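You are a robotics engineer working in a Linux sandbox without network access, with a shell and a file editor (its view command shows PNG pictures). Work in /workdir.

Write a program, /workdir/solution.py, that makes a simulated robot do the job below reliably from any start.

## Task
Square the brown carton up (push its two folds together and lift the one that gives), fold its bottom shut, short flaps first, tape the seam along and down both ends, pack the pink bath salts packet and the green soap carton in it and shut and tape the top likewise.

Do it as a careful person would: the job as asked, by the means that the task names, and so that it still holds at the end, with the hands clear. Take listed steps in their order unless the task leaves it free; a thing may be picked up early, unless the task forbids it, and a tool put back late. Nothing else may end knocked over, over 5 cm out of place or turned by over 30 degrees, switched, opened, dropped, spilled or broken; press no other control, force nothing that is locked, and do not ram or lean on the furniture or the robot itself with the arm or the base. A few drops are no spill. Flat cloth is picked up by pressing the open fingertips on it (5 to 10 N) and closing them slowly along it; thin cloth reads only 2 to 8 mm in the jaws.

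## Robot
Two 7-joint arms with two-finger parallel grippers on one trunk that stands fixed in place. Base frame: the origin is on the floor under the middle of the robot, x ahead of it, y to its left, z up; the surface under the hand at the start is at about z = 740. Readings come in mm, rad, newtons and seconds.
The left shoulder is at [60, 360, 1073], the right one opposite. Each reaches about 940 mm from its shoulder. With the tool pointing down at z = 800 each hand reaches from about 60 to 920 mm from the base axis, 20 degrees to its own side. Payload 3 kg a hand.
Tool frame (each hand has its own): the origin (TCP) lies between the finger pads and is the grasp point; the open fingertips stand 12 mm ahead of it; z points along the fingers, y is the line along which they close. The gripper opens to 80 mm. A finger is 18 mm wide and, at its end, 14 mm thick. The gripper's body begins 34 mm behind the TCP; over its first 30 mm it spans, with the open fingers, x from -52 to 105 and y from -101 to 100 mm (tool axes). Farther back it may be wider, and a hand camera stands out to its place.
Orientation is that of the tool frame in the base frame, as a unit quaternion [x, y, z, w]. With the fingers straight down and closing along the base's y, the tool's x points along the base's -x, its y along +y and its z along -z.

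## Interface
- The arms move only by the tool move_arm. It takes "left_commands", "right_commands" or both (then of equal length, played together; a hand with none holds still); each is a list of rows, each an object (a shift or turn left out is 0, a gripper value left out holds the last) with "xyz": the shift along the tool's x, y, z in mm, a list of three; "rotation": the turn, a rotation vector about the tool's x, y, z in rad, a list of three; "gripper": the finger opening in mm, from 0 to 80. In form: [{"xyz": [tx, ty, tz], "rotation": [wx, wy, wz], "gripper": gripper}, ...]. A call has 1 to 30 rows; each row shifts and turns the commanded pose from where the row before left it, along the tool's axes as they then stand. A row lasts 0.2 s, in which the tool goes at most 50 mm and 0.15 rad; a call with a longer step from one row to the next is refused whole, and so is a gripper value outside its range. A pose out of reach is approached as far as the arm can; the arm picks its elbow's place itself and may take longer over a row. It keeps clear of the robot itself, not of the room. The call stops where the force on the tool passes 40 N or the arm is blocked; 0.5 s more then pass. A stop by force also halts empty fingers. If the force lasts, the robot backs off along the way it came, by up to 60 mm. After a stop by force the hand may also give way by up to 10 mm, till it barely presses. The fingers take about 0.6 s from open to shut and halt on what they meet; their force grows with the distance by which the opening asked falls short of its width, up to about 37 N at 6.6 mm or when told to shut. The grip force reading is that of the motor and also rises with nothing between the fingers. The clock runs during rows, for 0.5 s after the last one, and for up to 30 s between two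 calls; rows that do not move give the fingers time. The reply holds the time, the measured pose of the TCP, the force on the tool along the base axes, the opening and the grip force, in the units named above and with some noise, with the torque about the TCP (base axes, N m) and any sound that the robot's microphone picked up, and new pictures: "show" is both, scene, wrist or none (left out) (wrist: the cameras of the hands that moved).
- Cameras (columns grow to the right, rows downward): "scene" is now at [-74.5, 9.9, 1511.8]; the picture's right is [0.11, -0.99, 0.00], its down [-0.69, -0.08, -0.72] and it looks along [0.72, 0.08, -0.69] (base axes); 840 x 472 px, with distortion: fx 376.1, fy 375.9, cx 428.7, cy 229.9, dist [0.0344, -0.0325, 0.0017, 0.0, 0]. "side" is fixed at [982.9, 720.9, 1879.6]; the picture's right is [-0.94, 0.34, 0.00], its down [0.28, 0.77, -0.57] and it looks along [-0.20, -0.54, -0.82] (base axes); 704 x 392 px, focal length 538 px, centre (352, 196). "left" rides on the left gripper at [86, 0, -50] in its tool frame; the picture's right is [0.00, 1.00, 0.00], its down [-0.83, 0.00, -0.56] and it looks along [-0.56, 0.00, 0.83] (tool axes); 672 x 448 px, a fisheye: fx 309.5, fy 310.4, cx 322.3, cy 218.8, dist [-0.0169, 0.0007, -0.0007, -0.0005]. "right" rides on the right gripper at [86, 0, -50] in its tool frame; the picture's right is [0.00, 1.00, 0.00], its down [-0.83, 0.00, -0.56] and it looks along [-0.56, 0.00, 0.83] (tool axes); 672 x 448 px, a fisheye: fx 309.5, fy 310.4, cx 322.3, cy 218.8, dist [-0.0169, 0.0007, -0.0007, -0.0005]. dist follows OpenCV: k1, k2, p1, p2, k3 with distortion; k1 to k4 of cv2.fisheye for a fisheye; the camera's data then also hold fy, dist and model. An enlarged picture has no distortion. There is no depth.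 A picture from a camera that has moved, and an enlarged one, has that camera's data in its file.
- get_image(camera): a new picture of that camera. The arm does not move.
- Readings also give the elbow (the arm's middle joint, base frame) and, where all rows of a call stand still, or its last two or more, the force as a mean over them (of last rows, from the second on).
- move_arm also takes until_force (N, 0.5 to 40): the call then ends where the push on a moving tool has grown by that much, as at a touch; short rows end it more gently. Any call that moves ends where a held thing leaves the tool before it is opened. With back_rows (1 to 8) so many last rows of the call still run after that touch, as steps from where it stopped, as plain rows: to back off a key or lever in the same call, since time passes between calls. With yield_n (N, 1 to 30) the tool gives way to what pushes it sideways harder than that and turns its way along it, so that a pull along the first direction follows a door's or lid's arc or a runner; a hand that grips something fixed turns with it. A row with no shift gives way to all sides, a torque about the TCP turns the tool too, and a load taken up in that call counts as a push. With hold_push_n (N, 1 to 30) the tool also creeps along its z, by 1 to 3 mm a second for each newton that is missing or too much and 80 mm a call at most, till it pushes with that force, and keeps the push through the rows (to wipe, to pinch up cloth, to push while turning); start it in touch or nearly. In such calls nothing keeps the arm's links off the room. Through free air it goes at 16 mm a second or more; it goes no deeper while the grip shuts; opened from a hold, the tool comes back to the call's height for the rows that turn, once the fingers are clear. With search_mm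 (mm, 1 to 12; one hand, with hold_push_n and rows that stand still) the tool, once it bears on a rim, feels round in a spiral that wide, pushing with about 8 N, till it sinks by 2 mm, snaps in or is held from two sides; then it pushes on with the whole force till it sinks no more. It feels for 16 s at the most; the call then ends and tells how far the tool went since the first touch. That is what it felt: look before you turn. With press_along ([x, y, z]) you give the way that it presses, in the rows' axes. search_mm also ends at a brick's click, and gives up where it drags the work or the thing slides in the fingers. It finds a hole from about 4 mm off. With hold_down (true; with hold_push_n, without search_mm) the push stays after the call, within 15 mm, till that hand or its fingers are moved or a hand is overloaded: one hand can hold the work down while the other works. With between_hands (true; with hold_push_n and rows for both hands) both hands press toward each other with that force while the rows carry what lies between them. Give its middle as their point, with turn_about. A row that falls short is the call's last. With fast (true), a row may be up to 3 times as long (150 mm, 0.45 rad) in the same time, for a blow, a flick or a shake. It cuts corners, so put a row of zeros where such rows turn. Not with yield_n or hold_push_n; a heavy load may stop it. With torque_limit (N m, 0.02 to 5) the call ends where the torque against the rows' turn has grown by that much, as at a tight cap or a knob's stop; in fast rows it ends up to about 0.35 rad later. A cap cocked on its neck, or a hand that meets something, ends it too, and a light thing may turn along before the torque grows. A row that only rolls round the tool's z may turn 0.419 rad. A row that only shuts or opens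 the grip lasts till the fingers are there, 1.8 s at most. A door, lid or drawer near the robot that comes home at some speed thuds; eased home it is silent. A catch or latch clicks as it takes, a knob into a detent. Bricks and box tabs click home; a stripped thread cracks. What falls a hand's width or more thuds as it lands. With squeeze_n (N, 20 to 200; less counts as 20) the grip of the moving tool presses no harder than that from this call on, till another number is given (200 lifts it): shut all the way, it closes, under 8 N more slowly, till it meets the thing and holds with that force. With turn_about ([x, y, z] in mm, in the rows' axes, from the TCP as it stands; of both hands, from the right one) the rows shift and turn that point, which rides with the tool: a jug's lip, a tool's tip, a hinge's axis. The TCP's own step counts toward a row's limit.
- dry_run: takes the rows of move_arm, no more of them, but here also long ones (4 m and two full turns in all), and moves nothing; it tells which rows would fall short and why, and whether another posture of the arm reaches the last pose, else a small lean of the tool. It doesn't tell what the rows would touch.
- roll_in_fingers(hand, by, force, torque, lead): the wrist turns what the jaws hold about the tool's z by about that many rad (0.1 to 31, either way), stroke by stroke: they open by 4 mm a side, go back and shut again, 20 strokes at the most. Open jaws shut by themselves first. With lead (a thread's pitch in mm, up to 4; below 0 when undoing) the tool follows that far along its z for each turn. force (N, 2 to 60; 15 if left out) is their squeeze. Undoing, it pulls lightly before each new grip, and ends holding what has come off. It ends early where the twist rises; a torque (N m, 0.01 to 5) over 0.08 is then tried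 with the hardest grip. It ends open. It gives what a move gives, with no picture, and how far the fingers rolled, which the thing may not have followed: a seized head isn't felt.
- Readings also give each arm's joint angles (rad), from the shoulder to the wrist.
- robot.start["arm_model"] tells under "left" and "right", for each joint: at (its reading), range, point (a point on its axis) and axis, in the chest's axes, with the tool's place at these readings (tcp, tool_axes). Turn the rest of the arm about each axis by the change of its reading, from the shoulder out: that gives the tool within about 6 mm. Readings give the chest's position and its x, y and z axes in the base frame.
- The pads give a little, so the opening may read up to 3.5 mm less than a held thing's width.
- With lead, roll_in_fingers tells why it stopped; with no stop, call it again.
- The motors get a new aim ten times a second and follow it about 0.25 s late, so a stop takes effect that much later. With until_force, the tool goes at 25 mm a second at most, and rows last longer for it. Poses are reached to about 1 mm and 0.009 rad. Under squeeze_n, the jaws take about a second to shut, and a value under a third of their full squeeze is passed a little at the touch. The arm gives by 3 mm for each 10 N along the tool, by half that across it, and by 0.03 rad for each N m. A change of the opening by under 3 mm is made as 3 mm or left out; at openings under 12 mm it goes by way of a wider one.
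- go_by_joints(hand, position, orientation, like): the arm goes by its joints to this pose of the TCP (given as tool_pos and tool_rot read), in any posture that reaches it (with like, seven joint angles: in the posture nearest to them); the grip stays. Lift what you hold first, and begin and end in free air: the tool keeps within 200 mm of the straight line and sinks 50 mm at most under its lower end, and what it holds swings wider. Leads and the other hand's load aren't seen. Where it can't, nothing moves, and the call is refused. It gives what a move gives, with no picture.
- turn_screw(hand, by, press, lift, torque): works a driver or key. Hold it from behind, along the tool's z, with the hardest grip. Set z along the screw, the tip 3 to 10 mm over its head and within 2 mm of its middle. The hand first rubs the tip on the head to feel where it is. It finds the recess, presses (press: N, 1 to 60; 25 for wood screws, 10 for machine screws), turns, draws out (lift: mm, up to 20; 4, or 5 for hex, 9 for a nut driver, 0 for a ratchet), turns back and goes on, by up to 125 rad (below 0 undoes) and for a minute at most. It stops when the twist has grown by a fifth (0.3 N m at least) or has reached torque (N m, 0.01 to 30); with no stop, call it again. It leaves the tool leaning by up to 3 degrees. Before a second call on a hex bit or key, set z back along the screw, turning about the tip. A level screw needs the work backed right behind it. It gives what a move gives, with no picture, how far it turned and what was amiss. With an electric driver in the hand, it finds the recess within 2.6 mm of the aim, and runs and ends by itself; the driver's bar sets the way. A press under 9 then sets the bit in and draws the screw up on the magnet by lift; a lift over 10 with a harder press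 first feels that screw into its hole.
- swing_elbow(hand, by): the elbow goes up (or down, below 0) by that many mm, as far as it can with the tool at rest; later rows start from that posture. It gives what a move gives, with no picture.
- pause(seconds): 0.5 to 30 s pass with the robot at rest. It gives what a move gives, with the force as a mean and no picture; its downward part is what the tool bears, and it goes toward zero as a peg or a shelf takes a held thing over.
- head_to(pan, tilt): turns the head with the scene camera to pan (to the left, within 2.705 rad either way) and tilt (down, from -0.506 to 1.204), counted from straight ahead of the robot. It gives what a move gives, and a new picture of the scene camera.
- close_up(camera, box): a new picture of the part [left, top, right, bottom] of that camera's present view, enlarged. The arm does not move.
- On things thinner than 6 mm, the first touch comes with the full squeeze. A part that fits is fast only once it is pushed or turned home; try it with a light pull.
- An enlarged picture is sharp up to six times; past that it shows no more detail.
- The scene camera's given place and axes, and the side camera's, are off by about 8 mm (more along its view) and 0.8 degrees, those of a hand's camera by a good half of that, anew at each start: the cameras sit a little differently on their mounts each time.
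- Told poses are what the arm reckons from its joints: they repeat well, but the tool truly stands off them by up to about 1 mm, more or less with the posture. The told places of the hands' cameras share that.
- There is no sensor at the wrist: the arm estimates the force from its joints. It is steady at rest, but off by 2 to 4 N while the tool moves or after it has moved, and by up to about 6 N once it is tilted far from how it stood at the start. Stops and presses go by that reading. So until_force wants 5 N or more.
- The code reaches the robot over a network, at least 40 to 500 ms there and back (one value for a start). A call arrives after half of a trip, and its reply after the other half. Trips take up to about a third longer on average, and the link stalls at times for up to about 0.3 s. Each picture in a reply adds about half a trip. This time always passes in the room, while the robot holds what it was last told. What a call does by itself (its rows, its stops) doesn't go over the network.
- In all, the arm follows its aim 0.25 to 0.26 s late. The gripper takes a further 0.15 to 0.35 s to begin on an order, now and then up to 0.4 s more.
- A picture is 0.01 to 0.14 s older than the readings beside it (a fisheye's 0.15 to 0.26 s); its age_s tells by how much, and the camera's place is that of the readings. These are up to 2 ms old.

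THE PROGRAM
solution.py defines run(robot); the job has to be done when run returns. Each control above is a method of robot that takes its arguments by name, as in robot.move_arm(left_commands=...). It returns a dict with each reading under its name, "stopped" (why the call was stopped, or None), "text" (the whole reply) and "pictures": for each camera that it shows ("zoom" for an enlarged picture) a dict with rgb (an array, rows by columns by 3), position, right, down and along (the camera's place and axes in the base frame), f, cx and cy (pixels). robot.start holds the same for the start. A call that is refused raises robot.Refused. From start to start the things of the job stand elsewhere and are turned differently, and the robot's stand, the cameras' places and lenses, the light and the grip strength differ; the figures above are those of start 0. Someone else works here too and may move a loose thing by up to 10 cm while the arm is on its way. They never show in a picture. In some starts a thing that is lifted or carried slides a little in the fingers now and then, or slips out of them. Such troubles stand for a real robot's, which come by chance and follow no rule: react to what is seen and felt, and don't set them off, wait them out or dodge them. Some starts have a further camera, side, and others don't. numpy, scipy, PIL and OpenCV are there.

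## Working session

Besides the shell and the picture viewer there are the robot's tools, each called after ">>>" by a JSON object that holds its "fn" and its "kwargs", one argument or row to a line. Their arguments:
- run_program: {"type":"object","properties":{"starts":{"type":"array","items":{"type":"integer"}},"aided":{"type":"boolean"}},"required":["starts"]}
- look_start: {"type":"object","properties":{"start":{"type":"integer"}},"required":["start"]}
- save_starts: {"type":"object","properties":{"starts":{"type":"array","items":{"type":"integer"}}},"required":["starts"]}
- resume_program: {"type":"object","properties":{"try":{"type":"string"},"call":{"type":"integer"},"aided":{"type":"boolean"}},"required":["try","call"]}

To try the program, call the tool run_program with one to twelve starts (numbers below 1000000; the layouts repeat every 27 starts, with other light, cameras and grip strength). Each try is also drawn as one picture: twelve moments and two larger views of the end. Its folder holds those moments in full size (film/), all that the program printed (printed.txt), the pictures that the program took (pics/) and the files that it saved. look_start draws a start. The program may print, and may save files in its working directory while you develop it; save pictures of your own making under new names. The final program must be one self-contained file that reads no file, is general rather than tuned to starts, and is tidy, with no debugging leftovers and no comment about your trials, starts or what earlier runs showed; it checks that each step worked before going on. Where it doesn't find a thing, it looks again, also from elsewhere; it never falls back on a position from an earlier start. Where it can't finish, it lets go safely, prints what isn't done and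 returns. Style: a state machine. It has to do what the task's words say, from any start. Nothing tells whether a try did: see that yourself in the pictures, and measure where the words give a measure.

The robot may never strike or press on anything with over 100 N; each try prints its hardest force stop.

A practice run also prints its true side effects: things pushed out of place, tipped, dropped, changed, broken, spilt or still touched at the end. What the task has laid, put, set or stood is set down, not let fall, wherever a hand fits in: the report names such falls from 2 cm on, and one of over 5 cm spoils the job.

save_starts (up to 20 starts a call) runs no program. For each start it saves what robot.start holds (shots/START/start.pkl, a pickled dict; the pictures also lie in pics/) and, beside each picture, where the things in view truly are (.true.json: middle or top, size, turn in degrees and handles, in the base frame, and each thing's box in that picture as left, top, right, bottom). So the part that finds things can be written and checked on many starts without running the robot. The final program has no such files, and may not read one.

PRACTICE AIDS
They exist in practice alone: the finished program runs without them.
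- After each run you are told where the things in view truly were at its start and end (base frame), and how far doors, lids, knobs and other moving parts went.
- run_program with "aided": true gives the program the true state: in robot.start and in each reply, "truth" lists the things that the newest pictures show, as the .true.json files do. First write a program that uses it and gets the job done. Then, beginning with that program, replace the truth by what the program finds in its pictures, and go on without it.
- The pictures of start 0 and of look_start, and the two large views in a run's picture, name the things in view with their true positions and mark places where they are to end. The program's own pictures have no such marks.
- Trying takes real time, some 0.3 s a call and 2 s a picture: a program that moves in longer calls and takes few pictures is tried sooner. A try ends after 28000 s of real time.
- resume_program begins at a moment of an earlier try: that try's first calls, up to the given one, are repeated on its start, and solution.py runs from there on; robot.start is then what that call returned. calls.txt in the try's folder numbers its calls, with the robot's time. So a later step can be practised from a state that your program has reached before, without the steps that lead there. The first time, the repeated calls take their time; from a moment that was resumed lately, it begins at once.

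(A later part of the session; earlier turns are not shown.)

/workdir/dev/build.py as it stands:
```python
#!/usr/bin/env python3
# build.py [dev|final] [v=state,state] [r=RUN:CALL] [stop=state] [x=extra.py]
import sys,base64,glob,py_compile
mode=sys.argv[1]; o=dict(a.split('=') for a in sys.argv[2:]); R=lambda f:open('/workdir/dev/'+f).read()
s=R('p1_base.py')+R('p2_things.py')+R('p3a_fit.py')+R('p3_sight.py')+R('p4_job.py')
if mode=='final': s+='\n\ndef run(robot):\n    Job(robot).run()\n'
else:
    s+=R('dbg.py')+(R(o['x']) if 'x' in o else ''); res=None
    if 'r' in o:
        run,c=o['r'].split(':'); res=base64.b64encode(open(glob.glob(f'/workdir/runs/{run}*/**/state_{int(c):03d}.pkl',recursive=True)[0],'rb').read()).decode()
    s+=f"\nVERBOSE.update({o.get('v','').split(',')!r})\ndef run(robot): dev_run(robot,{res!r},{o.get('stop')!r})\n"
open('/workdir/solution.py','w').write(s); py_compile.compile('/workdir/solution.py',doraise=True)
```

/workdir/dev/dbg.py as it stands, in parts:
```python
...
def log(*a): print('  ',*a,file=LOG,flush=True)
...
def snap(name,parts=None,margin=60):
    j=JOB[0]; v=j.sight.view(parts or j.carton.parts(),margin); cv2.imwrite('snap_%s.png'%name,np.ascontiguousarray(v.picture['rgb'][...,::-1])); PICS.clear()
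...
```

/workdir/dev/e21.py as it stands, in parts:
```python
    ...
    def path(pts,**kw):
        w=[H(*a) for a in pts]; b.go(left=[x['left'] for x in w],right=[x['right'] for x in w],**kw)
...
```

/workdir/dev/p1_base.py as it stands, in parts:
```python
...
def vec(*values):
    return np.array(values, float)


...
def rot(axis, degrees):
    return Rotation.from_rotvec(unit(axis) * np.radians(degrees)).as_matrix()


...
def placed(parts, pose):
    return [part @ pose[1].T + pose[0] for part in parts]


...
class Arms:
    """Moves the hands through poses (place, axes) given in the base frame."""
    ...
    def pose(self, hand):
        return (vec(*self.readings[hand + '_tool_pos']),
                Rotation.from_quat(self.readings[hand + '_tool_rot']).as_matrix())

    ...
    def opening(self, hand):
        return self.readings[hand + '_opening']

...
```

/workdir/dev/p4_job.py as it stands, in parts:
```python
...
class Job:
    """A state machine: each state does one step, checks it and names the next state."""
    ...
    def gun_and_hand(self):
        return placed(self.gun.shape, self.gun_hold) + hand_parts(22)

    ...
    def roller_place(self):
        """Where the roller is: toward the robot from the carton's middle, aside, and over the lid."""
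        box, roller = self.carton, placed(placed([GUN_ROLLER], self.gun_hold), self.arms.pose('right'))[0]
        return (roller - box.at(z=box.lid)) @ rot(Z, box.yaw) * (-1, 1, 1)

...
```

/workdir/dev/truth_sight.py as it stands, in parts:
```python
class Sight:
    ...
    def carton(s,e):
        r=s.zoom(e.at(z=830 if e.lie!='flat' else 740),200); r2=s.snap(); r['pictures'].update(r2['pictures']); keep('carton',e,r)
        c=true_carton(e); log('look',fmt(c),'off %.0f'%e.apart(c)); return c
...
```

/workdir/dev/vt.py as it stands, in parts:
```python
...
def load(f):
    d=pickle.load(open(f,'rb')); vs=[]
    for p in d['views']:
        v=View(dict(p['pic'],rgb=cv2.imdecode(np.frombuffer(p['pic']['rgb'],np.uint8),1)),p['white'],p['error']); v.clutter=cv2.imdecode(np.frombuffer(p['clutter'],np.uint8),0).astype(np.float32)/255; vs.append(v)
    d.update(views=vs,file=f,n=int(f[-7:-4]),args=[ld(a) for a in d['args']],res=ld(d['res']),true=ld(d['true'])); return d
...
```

>>> {"fn": "run_program", "kwargs": {
  "starts": [54,55,56,57,59,60,61,62,63,65,66,67],
  "aided": true
}}

```text
start 54: the program ran to its end; ended at 711 s after 357 calls; force stops 0; side effects: none; picture: runs/071_start54/film.png
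truly, at the start (base frame, mm): brown carton middle [662.0, -4.0, 742.0], turned -84.0 degrees; pink bath salts packet middle [844.0, 250.0, 761.0], turned -119.0 degrees; brown carton inside top [617.0, -9.0, 818.0], turned -84.0 degrees; green soap carton middle [839.0, 110.0, 756.0], turned 48.0 degrees; brown carton back bottom flap middle [588.0, -162.0, 751.0], turned to 0.0 degrees (shut 90.0, open 0.0); brown carton right bottom flap middle [595.0, -192.0, 744.0], turned to -0.0 degrees (shut 90.0, open 0.0); brown carton back wall middle [677.0, -153.0, 751.0], turned to 178.0 degrees (shut 90.0, open 0.0); brown carton front bottom flap middle [573.0, -13.0, 742.0], turned to 0.0 degrees (shut 90.0, open 0.0); brown carton back top flap middle [765.0, -145.0, 751.0], turned to 0.0 degrees (shut 90.0, open 0.0); brown carton left bottom flap middle [574.0, 17.0, 748.0], turned to 0.0 degrees (shut 90.0, open 0.0); brown carton left wall middle [659.0, 26.0, 748.0], turned to 2.0 degrees (shut 90.0, open 0.0); brown carton front top flap middle [750.0, 4.0, 742.0], turned to 0.0 degrees (shut 90.0, open 0.0); brown carton left top flap middle [743.0, 34.0, 748.0], turned to 0.0 degrees (shut 90.0, open 0.0)
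truly, at the end (base frame, mm): brown carton middle [679.0, -143.0, 792.0], turned 160.0 degrees; pink bath salts packet middle [705.0, -59.0, 764.0], turned -110.0 degrees; brown carton inside top [705.0, -70.0, 748.0], turned 160.0 degrees; green soap carton middle [708.0, -58.0, 801.0], turned 71.0 degrees
truly, parts that move: brown carton back bottom flap turns from 90 (shut) to 0 (open) degrees: 0 at the start, 0 to 90.5 on the way, 90 at the end; brown carton right bottom flap turns from 90 (shut) to 0 (open) degrees: -0 at the start, -0 to 166.3 on the way, 91.6 at the end; brown carton back wall turns from 90 (shut) to 0 (open) degrees: 178 at the start, 45 to 178 on the way, 91.9 at the end; brown carton front bottom flap turns from 90 (shut) to 0 (open) degrees: 0 at the start, -2.3 to 90.4 on the way, 90 at the end; brown carton back top flap turns from 90 (shut) to 0 (open) degrees: 0 at the start, -54.7 to 90.4 on the way, 90.4 at the end; brown carton left bottom flap turns from 90 (shut) to 0 (open) degrees: 0 at the start, 0 to 152.2 on the way, 89.7 at the end; brown carton left wall turns from 90 (shut) to 0 (open) degrees: 2 at the start, 2 to 135 on the way, 88.1 at the end; brown carton front top flap turns from 90 (shut) to 0 (open) degrees: 0 at the start, -54.6 to 90.4 on the way, 90.3 at the end
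tape: 213 mm along the seam, 62 and 62 mm down the ends
tape: 213 mm along the seam, 90 and 90 mm down the ends
The carton is packed, and taped at the bottom and the top.

start 55: the program ran to its end; ended at 1468 s after 661 calls; force stops 0; side effects: none; picture: runs/071_start55/film.png
truly, at the start (base frame, mm): brown carton middle [629.0, -193.0, 742.0], turned -80.0 degrees; pink bath salts packet middle [625.0, 48.0, 761.0], turned 55.0 degrees; brown carton inside top [585.0, -200.0, 818.0], turned -80.0 degrees; green soap carton middle [518.0, 118.0, 756.0], turned 81.0 degrees; brown carton front bottom flap middle [541.0, -208.0, 742.0], turned to 0.0 degrees (shut 90.0, open 0.0); brown carton back bottom flap middle [566.0, -356.0, 751.0], turned to 0.0 degrees (shut 90.0, open 0.0); brown carton left bottom flap middle [540.0, -177.0, 748.0], turned to 0.0 degrees (shut 90.0, open 0.0); brown carton back wall middle [654.0, -340.0, 751.0], turned to 178.0 degrees (shut 90.0, open 0.0); brown carton left wall middle [623.0, -163.0, 748.0], turned to 2.0 degrees (shut 90.0, open 0.0); brown carton left top flap middle [707.0, -149.0, 748.0], turned to 0.0 degrees (shut 90.0, open 0.0); brown carton front top flap middle [716.0, -178.0, 742.0], turned to 0.0 degrees (shut 90.0, open 0.0); brown carton back top flap middle [742.0, -325.0, 751.0], turned to 0.0 degrees (shut 90.0, open 0.0); red tape gun middle [671.0, -532.0, 769.0], turned 36.0 degrees; carton leaflet middle [951.0, -102.0, 873.0], turned -78.0 degrees
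truly, at the end (base frame, mm): brown carton middle [653.0, -145.0, 866.0], turned -15.0 degrees; pink bath salts packet middle [640.0, 251.0, 761.0], turned 0.0 degrees; brown carton inside top [674.0, -71.0, 911.0], turned -15.0 degrees; green soap carton middle [495.0, 251.0, 756.0], turned 0.0 degrees; red tape gun middle [672.0, -533.0, 769.0], turned 36.0 degrees
truly, parts that move: brown carton front bottom flap turns from 90 (shut) to 0 (open) degrees: 0 at the start, -1.8 to 90.3 on the way, 90.3 at the end; brown carton back bottom flap turns from 90 (shut) to 0 (open) degrees: 0 at the start, 0 to 90.4 on the way, 90.4 at the end; brown carton left bottom flap turns from 90 (shut) to 0 (open) degrees: 0 at the start, 0 to 156.7 on the way, 90.4 at the end; brown carton back wall turns from 90 (shut) to 0 (open) degrees: 178 at the start, 45 to 178 on the way, 92.5 at the end; brown carton left wall turns from 90 (shut) to 0 (open) degrees: 2 at the start, 2 to 135 on the way, 87.5 at the end; brown carton left top flap turns from 90 (shut) to 0 (open) degrees: 0 at the start, 0 to 0 on the way, 0 at the end; brown carton front top flap turns from 90 (shut) to 0 (open) degrees: 0 at the start, -1.1 to 1.6 on the way, 0.3 at the end; brown carton back top flap turns from 90 (shut) to 0 (open) degrees: 0 at the start, -0.4 to 2.9 on the way, 0.8 at the end
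tape: 213 mm along the seam, 62 and 4 mm down the ends
tape: 213 mm along the seam, 64 and 4 mm down the ends
tape: 213 mm along the seam, 62 and 4 mm down the ends
tape_far_end: the gun has slid in the fingers
tape: 213 mm along the seam, 62 and 4 mm down the ends
tape_far_end: the gun has slid in the fingers
tape: 213 mm along the seam, 64 and 4 mm down the ends
tape: 213 mm along the seam, 62 and 4 mm down the ends
tape: 213 mm along the seam, 64 and 4 mm down the ends
tape: 213 mm along the seam, 62 and 4 mm down the ends
tape: 213 mm along the seam, 62 and 4 mm down the ends
tape: 213 mm along the seam, 64 and 4 mm down the ends
tape: 213 mm along the seam, 62 and 4 mm down the ends
tape_far_end: the gun has slid in the fingers
tape: 213 mm along the seam, 62 and 4 mm down the ends
Not done: shutting and taping the bottom, packing the pink packet, packing the green packet, shutting and taping the top.

start 56: the program ran to its end; ended at 674 s after 334 calls; force stops 0; side effects: none; picture: runs/071_start56/film.png
truly, at the start (base frame, mm): brown carton middle [705.0, -175.0, 742.0], turned -90.0 degrees; pink bath salts packet middle [881.0, 32.0, 761.0], turned -58.0 degrees; brown carton inside top [660.0, -175.0, 818.0], turned -90.0 degrees; green soap carton middle [578.0, 64.0, 756.0], turned 20.0 degrees; brown carton back bottom flap middle [616.0, -325.0, 751.0], turned to 0.0 degrees (shut 90.0, open 0.0); brown carton back wall middle [705.0, -325.0, 751.0], turned to 178.0 degrees (shut 90.0, open 0.0); brown carton front bottom flap middle [616.0, -175.0, 742.0], turned to 0.0 degrees (shut 90.0, open 0.0); brown carton left bottom flap middle [620.0, -145.0, 748.0], turned to 0.0 degrees (shut 90.0, open 0.0); brown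 carton back top flap middle [794.0, -325.0, 751.0], turned to 0.0 degrees (shut 90.0, open 0.0); brown carton left wall middle [705.0, -145.0, 748.0], turned to 2.0 degrees (shut 90.0, open 0.0); brown carton front top flap middle [794.0, -175.0, 742.0], turned to 0.0 degrees (shut 90.0, open 0.0); brown carton left top flap middle [790.0, -145.0, 748.0], turned to 0.0 degrees (shut 90.0, open 0.0); red tape gun middle [744.0, -586.0, 769.0], turned 10.0 degrees
truly, at the end (base frame, mm): brown carton middle [658.0, -201.0, 792.0], turned 160.0 degrees; pink bath salts packet middle [685.0, -115.0, 764.0], turned 70.0 degrees; brown carton inside top [684.0, -128.0, 748.0], turned 160.0 degrees; green soap carton middle [685.0, -115.0, 801.0], turned 70.0 degrees
truly, parts that move: brown carton back bottom flap turns from 90 (shut) to 0 (open) degrees: 0 at the start, 0 to 90.4 on the way, 90 at the end; brown carton back wall turns from 90 (shut) to 0 (open) degrees: 178 at the start, 45 to 178 on the way, 92.4 at the end; brown carton front bottom flap turns from 90 (shut) to 0 (open) degrees: 0 at the start, -2.5 to 90.4 on the way, 90 at the end; brown carton left bottom flap turns from 90 (shut) to 0 (open) degrees: 0 at the start, 0 to 158.1 on the way, 89.7 at the end; brown carton back top flap turns from 90 (shut) to 0 (open) degrees: 0 at the start, -53.9 to 90.4 on the way, 90.4 at the end; brown carton left wall turns from 90 (shut) to 0 (open) degrees: 2 at the start, 2 to 135 on the way, 87.6 at the end; brown carton front top flap turns from 90 (shut) to 0 (open) degrees: 0 at the start, -55.3 to 90.4 on the way, 90.3 at the end; brown carton left top flap turns from 90 (shut) to 0 (open) degrees: 0 at the start, -25.9 to 161.3 on the way, 92.1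 at the end
tape: 213 mm along the seam, 62 and 62 mm down the ends
tape: 213 mm along the seam, 90 and 90 mm down the ends
The carton is packed, and taped at the bottom and the top.

start 57: the program ran to its end; ended at 715 s after 345 calls; force stops 0; side effects: none; picture: runs/071_start57/film.png
truly, at the start (base frame, mm): brown carton middle [704.0, -72.0, 742.0], turned -82.0 degrees; pink bath salts packet middle [759.0, 188.0, 761.0], turned 134.0 degrees; brown carton inside top [660.0, -78.0, 818.0], turned -82.0 degrees; green soap carton middle [636.0, 114.0, 756.0], turned -140.0 degrees; brown carton back bottom flap middle [638.0, -233.0, 751.0], turned to 0.0 degrees (shut 90.0, open 0.0); brown carton right bottom flap middle [646.0, -262.0, 744.0], turned to -0.0 degrees (shut 90.0, open 0.0); brown carton back wall middle [726.0, -220.0, 751.0], turned to 178.0 degrees (shut 90.0, open 0.0); brown carton front bottom flap middle [616.0, -85.0, 742.0], turned to 0.0 degrees (shut 90.0, open 0.0); brown carton left bottom flap middle [616.0, -54.0, 748.0], turned to 0.0 degrees (shut 90.0, open 0.0); brown carton left wall middle [700.0, -42.0, 748.0], turned to 2.0 degrees (shut 90.0, open 0.0); brown carton back top flap middle [814.0, -207.0, 751.0], turned to 0.0 degrees (shut 90.0, open 0.0); red tape gun middle [736.0, -423.0, 769.0], turned 6.0 degrees; brown carton front top flap middle [792.0, -59.0, 742.0], turned to 0.0 degrees (shut 90.0, open 0.0); brown carton left top flap middle [784.0, -30.0, 748.0], turned to 0.0 degrees (shut 90.0, open 0.0)
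truly, at the end (base frame, mm): brown carton middle [657.0, -146.0, 792.0], turned 160.0 degrees; pink bath salts packet middle [685.0, -62.0, 764.0], turned -111.0 degrees; brown carton inside top [684.0, -74.0, 748.0], turned 160.0 degrees; green soap carton middle [686.0, -61.0, 801.0], turned -111.0 degrees
truly, parts that move: brown carton back bottom flap turns from 90 (shut) to 0 (open) degrees: 0 at the start, 0 to 90.4 on the way, 90 at the end; brown carton right bottom flap turns from 90 (shut) to 0 (open) degrees: -0 at the start, -0 to 159.8 on the way, 89.7 at the end; brown carton back wall turns from 90 (shut) to 0 (open) degrees: 178 at the start, 45 to 178 on the way, 92.6 at the end; brown carton front bottom flap turns from 90 (shut) to 0 (open) degrees: 0 at the start, -2.1 to 90.3 on the way, 90 at the end; brown carton left bottom flap turns from 90 (shut) to 0 (open) degrees: 0 at the start, 0 to 157.3 on the way, 89.7 at the end; brown carton left wall turns from 90 (shut) to 0 (open) degrees: 2 at the start, 2 to 135 on the way, 87.4 at the end; brown carton back top flap turns from 90 (shut) to 0 (open) degrees: 0 at the start, -53.3 to 90.4 on the way, 90.4 at the end; brown carton front top flap turns from 90 (shut) to 0 (open) degrees: 0 at the start, -54.7 to 90.4 on the way, 90.3 at the end
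clear_space: the arm was stopped: stopped in row 5 (left hand): the force on the tool changed by as much as was asked; the commanded pose now lies on the row's line, as far along as the tool got
tape: 213 mm along the seam, 62 and 62 mm down the ends
tape: 213 mm along the seam, 90 and 90 mm down the ends
The carton is packed, and taped at the bottom and the top.

start 59: the program ran to its end; ended at 749 s after 336 calls; force stops 0; side effects: none; picture: runs/071_start59/film.png
truly, at the start (base frame, mm): brown carton middle [706.0, -223.0, 742.0], turned -108.0 degrees; pink bath salts packet middle [749.0, -30.0, 761.0], turned -90.0 degrees; brown carton inside top [664.0, -209.0, 818.0], turned -108.0 degrees; green soap carton middle [677.0, 101.0, 756.0], turned 141.0 degrees; brown carton back bottom flap middle [575.0, -338.0, 751.0], turned to 0.0 degrees (shut 90.0, open 0.0); brown carton right bottom flap middle [569.0, -367.0, 744.0], turned to -0.0 degrees (shut 90.0, open 0.0); brown carton front bottom flap middle [622.0, -195.0, 742.0], turned to 0.0 degrees (shut 90.0, open 0.0); brown carton left bottom flap middle [635.0, -168.0, 748.0], turned to 0.0 degrees (shut 90.0, open 0.0); brown carton back wall middle [659.0, -365.0, 751.0], turned to 178.0 degrees (shut 90.0, open 0.0); brown carton left wall middle [715.0, -194.0, 748.0], turned to 2.0 degrees (shut 90.0, open 0.0); brown carton back top flap middle [744.0, -393.0, 751.0], turned to 0.0 degrees (shut 90.0, open 0.0); brown carton front top flap middle [790.0, -250.0, 742.0], turned to 0.0 degrees (shut 90.0, open 0.0); brown carton left top flap middle [796.0, -220.0, 748.0], turned to 0.0 degrees (shut 90.0, open 0.0)
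truly, at the end (base frame, mm): brown carton middle [659.0, -201.0, 792.0], turned 160.0 degrees; pink bath salts packet middle [686.0, -117.0, 764.0], turned 70.0 degrees; brown carton inside top [685.0, -129.0, 748.0], turned 160.0 degrees; green soap carton middle [686.0, -116.0, 801.0], turned -110.0 degrees
truly, parts that move: brown carton back bottom flap turns from 90 (shut) to 0 (open) degrees: 0 at the start, 0 to 90.4 on the way, 90 at the end; brown carton right bottom flap turns from 90 (shut) to 0 (open) degrees: -0 at the start, -0 to 152 on the way, 89.7 at the end; brown carton front bottom flap turns from 90 (shut) to 0 (open) degrees: 0 at the start, -1.9 to 90.4 on the way, 90 at the end; brown carton left bottom flap turns from 90 (shut) to 0 (open) degrees: 0 at the start, 0 to 167.1 on the way, 92.9 at the end; brown carton back wall turns from 90 (shut) to 0 (open) degrees: 178 at the start, 45 to 178 on the way, 92.3 at the end; brown carton left wall turns from 90 (shut) to 0 (open) degrees: 2 at the start, 2 to 135 on the way, 87.7 at the end; brown carton back top flap turns from 90 (shut) to 0 (open) degrees: 0 at the start, -54.5 to 90.4 on the way, 90.4 at the end; brown carton front top flap turns from 90 (shut) to 0 (open) degrees: 0 at the start, -55 to 90.4 on the way, 90.3 at the end
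tape: 213 mm along the seam, 62 and 62 mm down the ends
tape: 213 mm along the seam, 90 and 90 mm down the ends
The carton is packed, and taped at the bottom and the top.

start 60: the program ran to its end; ended at 1129 s after 548 calls; force stops 0; side effects: none; picture: runs/071_start60/film.png
truly, at the start (base frame, mm): brown carton middle [605.0, -125.0, 742.0], turned -90.0 degrees; pink bath salts packet middle [731.0, 152.0, 761.0], turned 136.0 degrees; brown carton inside top [560.0, -125.0, 818.0], turned -90.0 degrees; green soap carton middle [546.0, 199.0, 756.0], turned -108.0 degrees; brown carton back bottom flap middle [516.0, -275.0, 751.0], turned to 0.0 degrees (shut 90.0, open 0.0); brown carton back wall middle [605.0, -275.0, 751.0], turned to 178.0 degrees (shut 90.0, open 0.0); brown carton back top flap middle [694.0, -275.0, 751.0], turned to 0.0 degrees (shut 90.0, open 0.0); brown carton front bottom flap middle [516.0, -125.0, 742.0], turned to 0.0 degrees (shut 90.0, open 0.0); brown carton left bottom flap middle [520.0, -95.0, 748.0], turned to 0.0 degrees (shut 90.0, open 0.0); brown carton left wall middle [605.0, -95.0, 748.0], turned to 2.0 degrees (shut 90.0, open 0.0); brown carton front top flap middle [694.0, -125.0, 742.0], turned to 0.0 degrees (shut 90.0, open 0.0); brown carton left top flap middle [690.0, -95.0, 748.0], turned to 0.0 degrees (shut 90.0, open 0.0); red tape gun middle [644.0, -536.0, 769.0], turned 10.0 degrees
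truly, at the end (base frame, mm): brown carton middle [661.0, -156.0, 792.0], turned 160.0 degrees; pink bath salts packet middle [689.0, -71.0, 764.0], turned -111.0 degrees; brown carton inside top [688.0, -84.0, 748.0], turned 160.0 degrees; green soap carton middle [689.0, -72.0, 801.0], turned -110.0 degrees; red tape gun middle [646.0, -535.0, 769.0], turned 10.0 degrees
truly, parts that move: brown carton back bottom flap turns from 90 (shut) to 0 (open) degrees: 0 at the start, 0 to 90.4 on the way, 90 at the end; brown carton back wall turns from 90 (shut) to 0 (open) degrees: 178 at the start, 45 to 178 on the way, 92.5 at the end; brown carton back top flap turns from 90 (shut) to 0 (open) degrees: 0 at the start, -54.1 to 90.4 on the way, 90.4 at the end; brown carton front bottom flap turns from 90 (shut) to 0 (open) degrees: 0 at the start, -1.6 to 90.3 on the way, 90 at the end; brown carton left bottom flap turns from 90 (shut) to 0 (open) degrees: 0 at the start, 0 to 160.8 on the way, 89.7 at the end; brown carton left wall turns from 90 (shut) to 0 (open) degrees: 2 at the start, 2 to 135 on the way, 87.5 at the end; brown carton front top flap turns from 90 (shut) to 0 (open) degrees: 0 at the start, -54.4 to 90.4 on the way, 90.3 at the end; brown carton left top flap turns from 90 (shut) to 0 (open) degrees: 0 at the start, -24.9 to 159.2 on the way, 91 at the end
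clear_space: the held thing has slipped out of the fingers
clear_space: the held thing has slipped out of the fingers
tape: 213 mm along the seam, 62 and 4 mm down the ends
return_gun: the held thing has slipped out of the fingers
tape: 213 mm along the seam, 62 and 4 mm down the ends
take_gun: the held thing has slipped out of the fingers
tape: 213 mm along the seam, 62 and 4 mm down the ends
tape: 213 mm along the seam, 62 and 42 mm down the ends
pack: the held thing has slipped out of the fingers
tape: 213 mm along the seam, 90 and 4 mm down the ends
tape: 213 mm along the seam, 90 and 90 mm down the ends
The carton is packed, and taped at the bottom and the top.

start 61: the program ran to its end; ended at 669 s after 335 calls; force stops 0; side effects: none; picture: runs/071_start61/film.png
truly, at the start (base frame, mm): brown carton middle [719.0, -186.0, 742.0], turned -97.0 degrees; pink bath salts packet middle [777.0, 55.0, 761.0], turned -148.0 degrees; brown carton inside top [674.0, -181.0, 818.0], turned -97.0 degrees; green soap carton middle [614.0, 80.0, 756.0], turned -21.0 degrees; brown carton back bottom flap middle [612.0, -324.0, 751.0], turned to 0.0 degrees (shut 90.0, open 0.0); brown carton right bottom flap middle [612.0, -354.0, 744.0], turned to -0.0 degrees (shut 90.0, open 0.0); brown carton back wall middle [700.0, -335.0, 751.0], turned to 178.0 degrees (shut 90.0, open 0.0); brown carton right wall middle [696.0, -365.0, 744.0], turned to 2.0 degrees (shut 90.0, open 0.0); red tape gun middle [687.0, -602.0, 769.0], turned 31.0 degrees; brown carton right top flap middle [781.0, -375.0, 744.0], turned to -0.0 degrees (shut 90.0, open 0.0); brown carton back top flap middle [788.0, -346.0, 751.0], turned to 0.0 degrees (shut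 90.0, open 0.0); brown carton front bottom flap middle [630.0, -175.0, 742.0], turned to 0.0 degrees (shut 90.0, open 0.0); brown carton left bottom flap middle [638.0, -146.0, 748.0], turned to 0.0 degrees (shut 90.0, open 0.0); brown carton left wall middle [722.0, -156.0, 748.0], turned to 2.0 degrees (shut 90.0, open 0.0); brown carton front top flap middle [807.0, -197.0, 742.0], turned to 0.0 degrees (shut 90.0, open 0.0)
truly, at the end (base frame, mm): brown carton middle [657.0, -200.0, 792.0], turned 160.0 degrees; pink bath salts packet middle [685.0, -116.0, 764.0], turned -110.0 degrees; brown carton inside top [684.0, -128.0, 748.0], turned 160.0 degrees; green soap carton middle [685.0, -116.0, 801.0], turned 70.0 degrees
truly, parts that move: brown carton back bottom flap turns from 90 (shut) to 0 (open) degrees: 0 at the start, 0 to 90.4 on the way, 90 at the end; brown carton right bottom flap turns from 90 (shut) to 0 (open) degrees: -0 at the start, -0 to 157.6 on the way, 89.7 at the end; brown carton back wall turns from 90 (shut) to 0 (open) degrees: 178 at the start, 45 to 178 on the way, 92.5 at the end; brown carton right wall turns from 90 (shut) to 0 (open) degrees: 2 at the start, 2 to 135 on the way, 87.5 at the end; brown carton right top flap turns from 90 (shut) to 0 (open) degrees: -0 at the start, -25.5 to 159.1 on the way, 90.7 at the end; brown carton back top flap turns from 90 (shut) to 0 (open) degrees: 0 at the start, -54.6 to 90.4 on the way, 90.4 at the end; brown carton front bottom flap turns from 90 (shut) to 0 (open) degrees: 0 at the start, -2.2 to 90.4 on the way, 90 at the end; brown carton left bottom flap turns from 90 (shut) to 0 (open) degrees: 0 at the start, 0 to 160.1 on the way, 89.7 at the end
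tape: 213 mm along the seam, 62 and 62 mm down the ends
tape: 213 mm along the seam, 90 and 90 mm down the ends
The carton is packed, and taped at the bottom and the top.

start 62: the program ran to its end; ended at 750 s after 374 calls; force stops 0; side effects: none; picture: runs/071_start62/film.png
truly, at the start (base frame, mm): brown carton middle [724.0, -241.0, 742.0], turned -86.0 degrees; pink bath salts packet middle [848.0, 39.0, 761.0], turned -83.0 degrees; brown carton inside top [679.0, -245.0, 818.0], turned -86.0 degrees; green soap carton middle [637.0, 42.0, 756.0], turned -55.0 degrees; brown carton back bottom flap middle [647.0, -398.0, 751.0], turned to 0.0 degrees (shut 90.0, open 0.0); brown carton front bottom flap middle [635.0, -248.0, 742.0], turned to 0.0 degrees (shut 90.0, open 0.0); brown carton left bottom flap middle [637.0, -218.0, 748.0], turned to 0.0 degrees (shut 90.0, open 0.0); brown carton right bottom flap middle [653.0, -427.0, 744.0], turned to -0.0 degrees (shut 90.0, open 0.0); brown carton back wall middle [735.0, -391.0, 751.0], turned to 178.0 degrees (shut 90.0, open 0.0); brown carton left wall middle [721.0, -211.0, 748.0], turned to 2.0 degrees (shut 90.0, open 0.0); brown carton right wall middle [737.0, -421.0, 744.0], turned to 2.0 degrees (shut 90.0, open 0.0)
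truly, at the end (base frame, mm): brown carton middle [637.0, -193.0, 792.0], turned 156.0 degrees; pink bath salts packet middle [670.0, -110.0, 764.0], turned 66.0 degrees; brown carton inside top [669.0, -123.0, 748.0], turned 156.0 degrees; green soap carton middle [671.0, -109.0, 801.0], turned 66.0 degrees
truly, parts that move: brown carton back bottom flap turns from 90 (shut) to 0 (open) degrees: 0 at the start, 0 to 90.4 on the way, 90 at the end; brown carton front bottom flap turns from 90 (shut) to 0 (open) degrees: 0 at the start, -2.2 to 90.4 on the way, 90 at the end; brown carton left bottom flap turns from 90 (shut) to 0 (open) degrees: 0 at the start, 0 to 163.7 on the way, 90.2 at the end; brown carton right bottom flap turns from 90 (shut) to 0 (open) degrees: -0 at the start, -0 to 156.9 on the way, 89.7 at the end; brown carton back wall turns from 90 (shut) to 0 (open) degrees: 178 at the start, 45 to 178 on the way, 92.5 at the end; brown carton left wall turns from 90 (shut) to 0 (open) degrees: 2 at the start, 2 to 135 on the way, 87.5 at the end; brown carton right wall turns from 90 (shut) to 0 (open) degrees: 2 at the start, 2 to 135 on the way, 87.5 at the end; brown carton left top flap turns from 90 (shut) to 0 (open) degrees: 0 at the start, -26.7 to 159.8 on the way, 91.1 at the end
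tape: 213 mm along the seam, 62 and 62 mm down the ends
tape_far_end: the roller does not meet the lid
tape: 213 mm along the seam, 90 and 90 mm down the ends
The carton is packed, and taped at the bottom and the top.

start 63: the program ran to its end; ended at 722 s after 345 calls; force stops 0; side effects: none; picture: runs/071_start63/film.png
truly, at the start (base frame, mm): brown carton middle [732.0, -274.0, 742.0], turned -80.0 degrees; pink bath salts packet middle [787.0, 87.0, 761.0], turned 42.0 degrees; brown carton inside top [688.0, -282.0, 818.0], turned -80.0 degrees; green soap carton middle [630.0, -27.0, 756.0], turned 11.0 degrees; brown carton back bottom flap middle [670.0, -437.0, 751.0], turned to 0.0 degrees (shut 90.0, open 0.0); brown carton front bottom flap middle [644.0, -289.0, 742.0], turned to 0.0 degrees (shut 90.0, open 0.0); brown carton left bottom flap middle [643.0, -259.0, 748.0], turned to 0.0 degrees (shut 90.0, open 0.0); brown carton back wall middle [758.0, -421.0, 751.0], turned to 178.0 degrees (shut 90.0, open 0.0); brown carton left wall middle [726.0, -244.0, 748.0], turned to 2.0 degrees (shut 90.0, open 0.0); brown carton back top flap middle [845.0, -406.0, 751.0], turned to 0.0 degrees (shut 90.0, open 0.0); brown carton left top flap middle [810.0, -229.0, 748.0], turned to 0.0 degrees (shut 90.0, open 0.0); brown carton front top flap middle [819.0, -258.0, 742.0], turned to 0.0 degrees (shut 90.0, open 0.0)
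truly, at the end (base frame, mm): brown carton middle [676.0, -202.0, 792.0], turned 159.0 degrees; pink bath salts packet middle [705.0, -117.0, 764.0], turned 69.0 degrees; brown carton inside top [703.0, -130.0, 748.0], turned 159.0 degrees; green soap carton middle [705.0, -116.0, 801.0], turned 70.0 degrees
truly, parts that move: brown carton back bottom flap turns from 90 (shut) to 0 (open) degrees: 0 at the start, 0 to 90.4 on the way, 90 at the end; brown carton front bottom flap turns from 90 (shut) to 0 (open) degrees: 0 at the start, 0 to 90.3 on the way, 90 at the end; brown carton left bottom flap turns from 90 (shut) to 0 (open) degrees: 0 at the start, 0 to 164.1 on the way, 90.5 at the end; brown carton back wall turns from 90 (shut) to 0 (open) degrees: 178 at the start, 45 to 178 on the way, 92.6 at the end; brown carton left wall turns from 90 (shut) to 0 (open) degrees: 2 at the start, 2 to 135 on the way, 87.4 at the end; brown carton back top flap turns from 90 (shut) to 0 (open) degrees: 0 at the start, -52.8 to 90.4 on the way, 90.3 at the end; brown carton left top flap turns from 90 (shut) to 0 (open) degrees: 0 at the start, -24.7 to 158 on the way, 90.3 at the end; brown carton front top flap turns from 90 (shut) to 0 (open) degrees: 0 at the start, -53.6 to 90.4 on the way, 90.3 at the end
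tape: 213 mm along the seam, 62 and 62 mm down the ends
tape: 213 mm along the seam, 90 and 90 mm down the ends
The carton is packed, and taped at the bottom and the top.

start 65: the program ran to its end; ended at 728 s after 334 calls; force stops 0; side effects: none; picture: runs/071_start65/film.png
truly, at the start (base frame, mm): brown carton middle [711.0, -24.0, 742.0], turned -85.0 degrees; pink bath salts packet middle [782.0, 308.0, 761.0], turned -78.0 degrees; brown carton inside top [667.0, -28.0, 818.0], turned -85.0 degrees; green soap carton middle [766.0, 163.0, 756.0], turned -149.0 degrees; brown carton back bottom flap middle [636.0, -181.0, 751.0], turned to 0.0 degrees (shut 90.0, open 0.0); brown carton back wall middle [724.0, -173.0, 751.0], turned to 178.0 degrees (shut 90.0, open 0.0); red tape gun middle [747.0, -393.0, 769.0], turned 8.0 degrees; brown carton back top flap middle [813.0, -165.0, 751.0], turned to 0.0 degrees (shut 90.0, open 0.0); brown carton front bottom flap middle [622.0, -31.0, 742.0], turned to 0.0 degrees (shut 90.0, open 0.0); brown carton left bottom flap middle [624.0, -1.0, 748.0], turned to 0.0 degrees (shut 90.0, open 0.0); brown carton left wall middle [708.0, 6.0, 748.0], turned to 2.0 degrees (shut 90.0, open 0.0); brown carton front top flap middle [799.0, -16.0, 742.0], turned to 0.0 degrees (shut 90.0, open 0.0); brown carton left top flap middle [793.0, 14.0, 748.0], turned to 0.0 degrees (shut 90.0, open 0.0)
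truly, at the end (base frame, mm): brown carton middle [658.0, -143.0, 792.0], turned 160.0 degrees; pink bath salts packet middle [686.0, -58.0, 764.0], turned 70.0 degrees; brown carton inside top [685.0, -71.0, 748.0], turned 160.0 degrees; green soap carton middle [686.0, -56.0, 801.0], turned -111.0 degrees
truly, parts that move: brown carton back bottom flap turns from 90 (shut) to 0 (open) degrees: 0 at the start, 0 to 90.4 on the way, 90 at the end; brown carton back wall turns from 90 (shut) to 0 (open) degrees: 178 at the start, 45 to 178 on the way, 92.6 at the end; brown carton back top flap turns from 90 (shut) to 0 (open) degrees: 0 at the start, -53.9 to 90.4 on the way, 90.4 at the end; brown carton front bottom flap turns from 90 (shut) to 0 (open) degrees: 0 at the start, -1.6 to 90.4 on the way, 90 at the end; brown carton left bottom flap turns from 90 (shut) to 0 (open) degrees: 0 at the start, 0 to 162.1 on the way, 89.7 at the end; brown carton left wall turns from 90 (shut) to 0 (open) degrees: 2 at the start, 2 to 135 on the way, 87.4 at the end; brown carton front top flap turns from 90 (shut) to 0 (open) degrees: 0 at the start, -54.4 to 90.4 on the way, 90.3 at the end; brown carton left top flap turns from 90 (shut) to 0 (open) degrees: 0 at the start, -25.2 to 160.4 on the way, 92 at the end
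tape: 213 mm along the seam, 62 and 62 mm down the ends
tape: 213 mm along the seam, 90 and 90 mm down the ends
The carton is packed, and taped at the bottom and the top.

start 66: the program ran to its end; ended at 661 s after 335 calls; force stops 0; side effects: none; picture: runs/071_start66/film.png
truly, at the start (base frame, mm): brown carton middle [646.0, -177.0, 742.0], turned -96.0 degrees; pink bath salts packet middle [607.0, 53.0, 761.0], turned -90.0 degrees; brown carton inside top [602.0, -172.0, 818.0], turned -96.0 degrees; green soap carton middle [588.0, 208.0, 756.0], turned -168.0 degrees; brown carton back bottom flap middle [541.0, -316.0, 751.0], turned to 0.0 degrees (shut 90.0, open 0.0); brown carton right bottom flap middle [542.0, -346.0, 744.0], turned to -0.0 degrees (shut 90.0, open 0.0); brown carton back wall middle [630.0, -326.0, 751.0], turned to 178.0 degrees (shut 90.0, open 0.0); brown carton front bottom flap middle [558.0, -167.0, 742.0], turned to 0.0 degrees (shut 90.0, open 0.0); brown carton left bottom flap middle [565.0, -137.0, 748.0], turned to 0.0 degrees (shut 90.0, open 0.0); brown carton right wall middle [626.0, -356.0, 744.0], turned to 2.0 degrees (shut 90.0, open 0.0); brown carton left wall middle [649.0, -147.0, 748.0], turned to 2.0 degrees (shut 90.0, open 0.0); brown carton back top flap middle [718.0, -335.0, 751.0], turned to 0.0 degrees (shut 90.0, open 0.0); brown carton front top flap middle [734.0, -186.0, 742.0], turned to 0.0 degrees (shut 90.0, open 0.0); brown carton left top flap middle [734.0, -156.0, 748.0], turned to 0.0 degrees (shut 90.0, open 0.0)
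truly, at the end (base frame, mm): brown carton middle [659.0, -147.0, 792.0], turned 160.0 degrees; pink bath salts packet middle [686.0, -63.0, 764.0], turned 70.0 degrees; brown carton inside top [686.0, -75.0, 748.0], turned 160.0 degrees; green soap carton middle [687.0, -63.0, 801.0], turned -110.0 degrees
truly, parts that move: brown carton back bottom flap turns from 90 (shut) to 0 (open) degrees: 0 at the start, 0 to 90.4 on the way, 90 at the end; brown carton right bottom flap turns from 90 (shut) to 0 (open) degrees: -0 at the start, -0 to 163.2 on the way, 89.8 at the end; brown carton back wall turns from 90 (shut) to 0 (open) degrees: 178 at the start, 45 to 178 on the way, 92.6 at the end; brown carton front bottom flap turns from 90 (shut) to 0 (open) degrees: 0 at the start, -1.8 to 90.3 on the way, 90 at the end; brown carton left bottom flap turns from 90 (shut) to 0 (open) degrees: 0 at the start, 0 to 158.2 on the way, 89.7 at the end; brown carton right wall turns from 90 (shut) to 0 (open) degrees: 2 at the start, 2 to 135 on the way, 87.4 at the end; brown carton left wall turns from 90 (shut) to 0 (open) degrees: 2 at the start, 2 to 135 on the way, 87.4 at the end; brown carton back top flap turns from 90 (shut) to 0 (open) degrees: 0 at the start, -54 to 90.4 on the way, 90.4 at the end
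tape: 213 mm along the seam, 62 and 62 mm down the ends
tape: 213 mm along the seam, 90 and 90 mm down the ends
The carton is packed, and taped at the bottom and the top.

start 67: the program ran to its end; ended at 1164 s after 581 calls; force stops 0; side effects: none; picture: runs/071_start67/film.png
truly, at the start (base frame, mm): brown carton middle [706.0, -154.0, 742.0], turned -117.0 degrees; pink bath salts packet middle [747.0, 141.0, 761.0], turned -121.0 degrees; brown carton inside top [666.0, -134.0, 818.0], turned -117.0 degrees; green soap carton middle [862.0, 55.0, 756.0], turned 90.0 degrees; brown carton right wall middle [625.0, -315.0, 744.0], turned to 2.0 degrees (shut 90.0, open 0.0); brown carton right bottom flap middle [549.0, -277.0, 744.0], turned to -0.0 degrees (shut 90.0, open 0.0); brown carton back wall middle [638.0, -288.0, 751.0], turned to 178.0 degrees (shut 90.0, open 0.0); brown carton back bottom flap middle [559.0, -248.0, 751.0], turned to 0.0 degrees (shut 90.0, open 0.0); brown carton right top flap middle [701.0, -353.0, 744.0], turned to -0.0 degrees (shut 90.0, open 0.0); brown carton back top flap middle [718.0, -328.0, 751.0], turned to 0.0 degrees (shut 90.0, open 0.0); brown carton front bottom flap middle [626.0, -115.0, 742.0], turned to 0.0 degrees (shut 90.0, open 0.0); brown carton left wall middle [719.0, -128.0, 748.0], turned to 2.0 degrees (shut 90.0, open 0.0); brown carton left bottom flap middle [643.0, -89.0, 748.0], turned to 0.0 degrees (shut 90.0, open 0.0); brown carton front top flap middle [785.0, -194.0, 742.0], turned to 0.0 degrees (shut 90.0, open 0.0); brown carton left top flap middle [795.0, -166.0, 748.0], turned to 0.0 degrees (shut 90.0, open 0.0)
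truly, at the end (base frame, mm): brown carton middle [661.0, -201.0, 792.0], turned 160.0 degrees; pink bath salts packet middle [688.0, -117.0, 764.0], turned -110.0 degrees; brown carton inside top [687.0, -129.0, 748.0], turned 160.0 degrees; green soap carton middle [688.0, -117.0, 801.0], turned -110.0 degrees
truly, parts that move: brown carton right wall turns from 90 (shut) to 0 (open) degrees: 2 at the start, 2 to 135 on the way, 87.5 at the end; brown carton right bottom flap turns from 90 (shut) to 0 (open) degrees: -0 at the start, -0 to 155.6 on the way, 89.7 at the end; brown carton back wall turns from 90 (shut) to 0 (open) degrees: 178 at the start, 45 to 178 on the way, 92.5 at the end; brown carton back bottom flap turns from 90 (shut) to 0 (open) degrees: 0 at the start, 0 to 90.4 on the way, 90 at the end; brown carton right top flap turns from 90 (shut) to 0 (open) degrees: -0 at the start, -25.1 to 159.8 on the way, 91.4 at the end; brown carton back top flap turns from 90 (shut) to 0 (open) degrees: 0 at the start, -53.7 to 90.4 on the way, 90.4 at the end; brown carton front bottom flap turns from 90 (shut) to 0 (open) degrees: 0 at the start, -1 to 90.4 on the way, 90 at the end; brown carton left wall turns from 90 (shut) to 0 (open) degrees: 2 at the start, 2 to 135 on the way, 87.5 at the end
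tape_far_end: the gun has slid in the fingers
take_gun: the held thing has slipped out of the fingers
tape_far_end: the held thing has slipped out of the fingers
return_gun: the held thing has slipped out of the fingers
tape: 213 mm along the seam, 62 and 4 mm down the ends
tape_far_end: the roller does not meet the lid
tape: 213 mm along the seam, 62 and 4 mm down the ends
return_gun: the held thing has slipped out of the fingers
tape: 213 mm along the seam, 62 and 62 mm down the ends
tape: 213 mm along the seam, 90 and 4 mm down the ends
tape: 213 mm along the seam, 90 and 90 mm down the ends
The carton is packed, and taped at the bottom and the top.
```

```bash
cd /workdir/dev; cat > /tmp/a.py <<'E'
import sys; sys.path.insert(0,'/workdir/dev')
from vt import *
for run in sorted(glob.glob('/workdir/runs/071*')+glob.glob('/workdir/runs/067*')):
    r=os.path.basename(run); out=[]
    for f in sorted(glob.glob(run+'/look_*.pkl')):
        d=pickle.load(open(f,'rb'))
        if d['kind']=='in_hand' and d['args'][1]=='gun': out.append('g%.1f o%.1f'%(d['readings']['right_grip_force'],d['readings']['right_opening']))
        if d['kind']=='tape': out.append('T%d'%d['res'][2])
    print(r,' '.join(out[:12]))
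E
python3 /tmp/a.py; grep -n -A12 "^tape_far_end" ../runs/071_start55/log.txt | head -24 | cut -c1-140; grep -B4 -A3 "roller does not" ../runs/071_start62/log.txt | cut -c1-140
```

```text
067_start16 g21.8 o21.8 T4 g22.1 o21.8 T62 g21.7 o21.8 g22.0 o21.8 T90
067_start20 g41.1 o22.0 T62 g40.9 o22.0 T90
067_start21 g40.7 o21.8 T62 g41.1 o21.8 T90
067_start23 g33.1 o22.0 T62 g32.7 o22.0 T90
067_start24 g34.7 o21.8 T62 g35.2 o21.8 T90
067_start25 g27.3 o21.9 T62 g27.2 o21.9 T90
067_start26 g29.7 o21.9 T62 g29.5 o21.9 T90
067_start31 g27.5 o21.8 T62 g28.0 o21.8 T90
067_start33 g41.9 o21.8 T62 g42.6 o21.8 T90
067_start37 g43.5 o22.0 T62 g43.8 o21.7
067_start42 g28.4 o21.9 T62 g29.1 o21.9 T90
067_start49 g25.1 o21.8 T62 g25.5 o21.8 g25.4 o21.8 T90
071_start54 g34.0 o21.9 T62 g34.2 o21.9 T90
071_start55 g19.6 o22.1 T4 g20.1 o22.1 T4 g19.1 o22.1 T4 g19.8 o22.1 T4 g19.9 o22.1 T4 g20.2 o22.1 T4
071_start56 g33.9 o21.9 T62 g34.0 o21.9 T90
071_start57 g28.8 o22.0 T62 g28.7 o22.0 T90
071_start59 g27.9 o21.9 T62 g27.5 o21.9 T90
071_start60 g20.7 o22.1 T4 g21.2 o22.1 T4 T4 g20.9 o22.1 T42 g21.2 o22.1 T4 g21.3 o22.1 T90
071_start61 g42.0 o21.8 T62 g41.4 o21.8 T90
071_start62 g26.3 o22.0 T62 g25.4 o22.0 g26.0 o22.0 T90
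071_start63 g24.1 o21.9 T62 g24.3 o21.9 T90
071_start65 g43.2 o21.8 T62 g43.3 o21.8 T90
071_start66 g38.9 o21.9 T62 g39.1 o21.9 T90
071_start67 g20.0 o22.0 g20.0 o22.0 T4 g20.3 o22.0 T4 g19.7 o22.0 T62 g20.1 o22.0 T4 g20.3 o22.0 T90
38:tape_far_end #131 t244
39-   #133 in_hand gun [4.9 0.  0.1] -0.7 q0.77
40-   #135 find carton 668,-64 y-19.0 down c87 L45,44 S91,84 q0.95  | d 1.2,-0.5,0.0 c88 L44,45 S90,92
41-tape_seam #142 t273
42-   #147 glimpse carton 668,-65 y-18.9 down c87 L90,90 S90,90 q0.96  | d 1.8,-0.1,0.1 c88 L90,90 S90,92
43-tape_near_end #152 t298
44-cut_tape #154 t304
45-return_gun #159 t317
46-check_tape #164 t334
47-   #166 find carton 669,-66 y-18.2 down c87 L90,90 S90,90 q0.90  | d 4.1,-1.1,0.8 c90 L-99,-99 S-99,-99
48-   #168 find gun 676,-534 y35.7 q0.94  | d 4.0,-1.1,-0.3
49-   #174 tape (62.0, 213.0, 4.0)
50-take_gun #174 t351
--
52:tape_far_end #181 t363
53-   #183 in_hand gun [ 3.8 -0.   2.8] 3.4 q0.64
54-   #185 find carton 669,-66 y-18.2 down c87 L90,90 S90,90 q0.90  | d 1.0,-0.3,0.8 c88 L90,90 S90,92
55-tape_seam #192 t394
56-   #197 glimpse carton 669,-66 y-18.4 down c87 L90,90 S90,90 q0.96  | d 0.7,0.5,0.6 c88 L90,90 S90,91
57-tape_near_end #202 t418
58-cut_tape #204 t424
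59-return_gun #209 t436
60-check_tape #214 t453
61-   #216 find carton 670,-67 y-17.7 down c87 L90,87 S90,90 q0.90  | d 4.7,-0.8,0.3 c90 L-99,-99 S-99,-99
   #287 find gun 768,-626 y25.8 q0.85  
tape_far_end #292 t578
   #294 in_hand gun [ 3.8  0.  -0. ] -0.2 q0.68
   #296 find carton 680,-127 y-19.5 up c92 L42,42 S85,85 q0.84  | d -1.8,0.4,0.5 c88 L43,43 S92,91
TROUBLE the roller does not meet the lid #306 ['tape_far_end:1398']
recover #306 t609
return_gun #310 t620
   #318 find carton 664,-121 y-24.2 up c92 L52,53 S85,85 q0.88  | d -4.9,1.6,0.8 c90 L-99,-99 S-99,-99
```

```bash
cd /workdir/dev; cat > x9.py <<'E'

STOPR[0]=True
_go=Arms.go
def go(self,**k):
    _go(self,**k)
    if STATE[0]=='tape_far_end' and k.get('step')==5 and k.get('rest')==2:
        j=JOB[0]; p=k['right']
        def rep(t): log(t,'F',vec(*self.readings['right_force'])@rot(Z,j.carton.yaw),'T',(vec(*self.readings['right_wrist_torque'])@j.carton.across).round(2),'o',self.opening('right'),'roller',j.roller_place())
        for t in (0,3,6,9,12,15,18,9,0):
            _go(self,right=(p[0],rot(j.carton.across,t)@p[1]),rest=3,loaded=True,turn=0.05); rep(t)
            if t in(0,18): snap('t%d_%d'%(t,N[0]),placed(j.gun_and_hand(),self.pose('right')),30)
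    elif STATE[0]=='tape_far_end' and k.get('step')==25:
        j=JOB[0]; log('free F',vec(*self.readings['right_force'])@rot(Z,j.carton.yaw),'T',(vec(*self.readings['right_wrist_torque'])@j.carton.across).round(2))
    elif STATE[0]=='tape_far_end' and k.get('step')==4: log('lid',JOB[0].roller_place())
Arms.go=go
_ct=Job.check_tape
def ct(self): _ct(self)
Job.check_tape=ct
E
./build.py dev r=071_start55:124 x=x9.py 2>&1 | tail -1; ls ../runs/071_start55/state_1[23]*
```

```text
../runs/071_start55/state_124.pkl
../runs/071_start55/state_131.pkl
```

>>> {"fn": "resume_program", "kwargs": {
  "try": "071_start55",
  "call": 124,
  "aided": true
}}

```text
start 55: the program ran to its end; ended at 326 s after 51 calls; force stops 0; side effects: none; picture: runs/072_start55/film.png
truly, at the start (base frame, mm): brown carton middle [629.0, -193.0, 742.0], turned -80.0 degrees; pink bath salts packet middle [625.0, 48.0, 761.0], turned 55.0 degrees; brown carton inside top [585.0, -200.0, 818.0], turned -80.0 degrees; green soap carton middle [518.0, 118.0, 756.0], turned 81.0 degrees; brown carton front bottom flap middle [541.0, -208.0, 742.0], turned to 0.0 degrees (shut 90.0, open 0.0); brown carton back bottom flap middle [566.0, -356.0, 751.0], turned to 0.0 degrees (shut 90.0, open 0.0); brown carton left bottom flap middle [540.0, -177.0, 748.0], turned to 0.0 degrees (shut 90.0, open 0.0); brown carton back wall middle [654.0, -340.0, 751.0], turned to 178.0 degrees (shut 90.0, open 0.0); brown carton left wall middle [623.0, -163.0, 748.0], turned to 2.0 degrees (shut 90.0, open 0.0); brown carton left top flap middle [707.0, -149.0, 748.0], turned to 0.0 degrees (shut 90.0, open 0.0); brown carton front top flap middle [716.0, -178.0, 742.0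], turned to 0.0 degrees (shut 90.0, open 0.0); brown carton back top flap middle [742.0, -325.0, 751.0], turned to 0.0 degrees (shut 90.0, open 0.0); red tape gun middle [671.0, -532.0, 769.0], turned 36.0 degrees; carton leaflet middle [951.0, -102.0, 873.0], turned -78.0 degrees
truly, at the end (base frame, mm): brown carton middle [620.0, -130.0, 866.0], turned -16.0 degrees; pink bath salts packet middle [640.0, 251.0, 761.0], turned 0.0 degrees; brown carton inside top [642.0, -56.0, 911.0], turned -16.0 degrees; green soap carton middle [495.0, 251.0, 756.0], turned 0.0 degrees
truly, parts that move: brown carton front bottom flap turns from 90 (shut) to 0 (open) degrees: 0 at the start, -1.8 to 90.3 on the way, 53.3 at the end; brown carton back bottom flap turns from 90 (shut) to 0 (open) degrees: 0 at the start, 0 to 90.3 on the way, 53.3 at the end; brown carton left bottom flap turns from 90 (shut) to 0 (open) degrees: 0 at the start, 0 to 156.7 on the way, 89.6 at the end; brown carton back wall turns from 90 (shut) to 0 (open) degrees: 178 at the start, 45 to 178 on the way, 92.6 at the end; brown carton left wall turns from 90 (shut) to 0 (open) degrees: 2 at the start, 2 to 135 on the way, 87.4 at the end; brown carton left top flap turns from 90 (shut) to 0 (open) degrees: 0 at the start, 0 to 0 on the way, 0 at the end; brown carton front top flap turns from 90 (shut) to 0 (open) degrees: 0 at the start, -1.1 to 1.2 on the way, 1.1 at the end; brown carton back top flap turns from 90 (shut) to 0 (open) degrees: 0 at the start, 0 to 2.9 on the way, 0.8 at the end
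tape_far_end: the roller does not meet the lid
The carton is packed, and taped at the bottom and the top.
```

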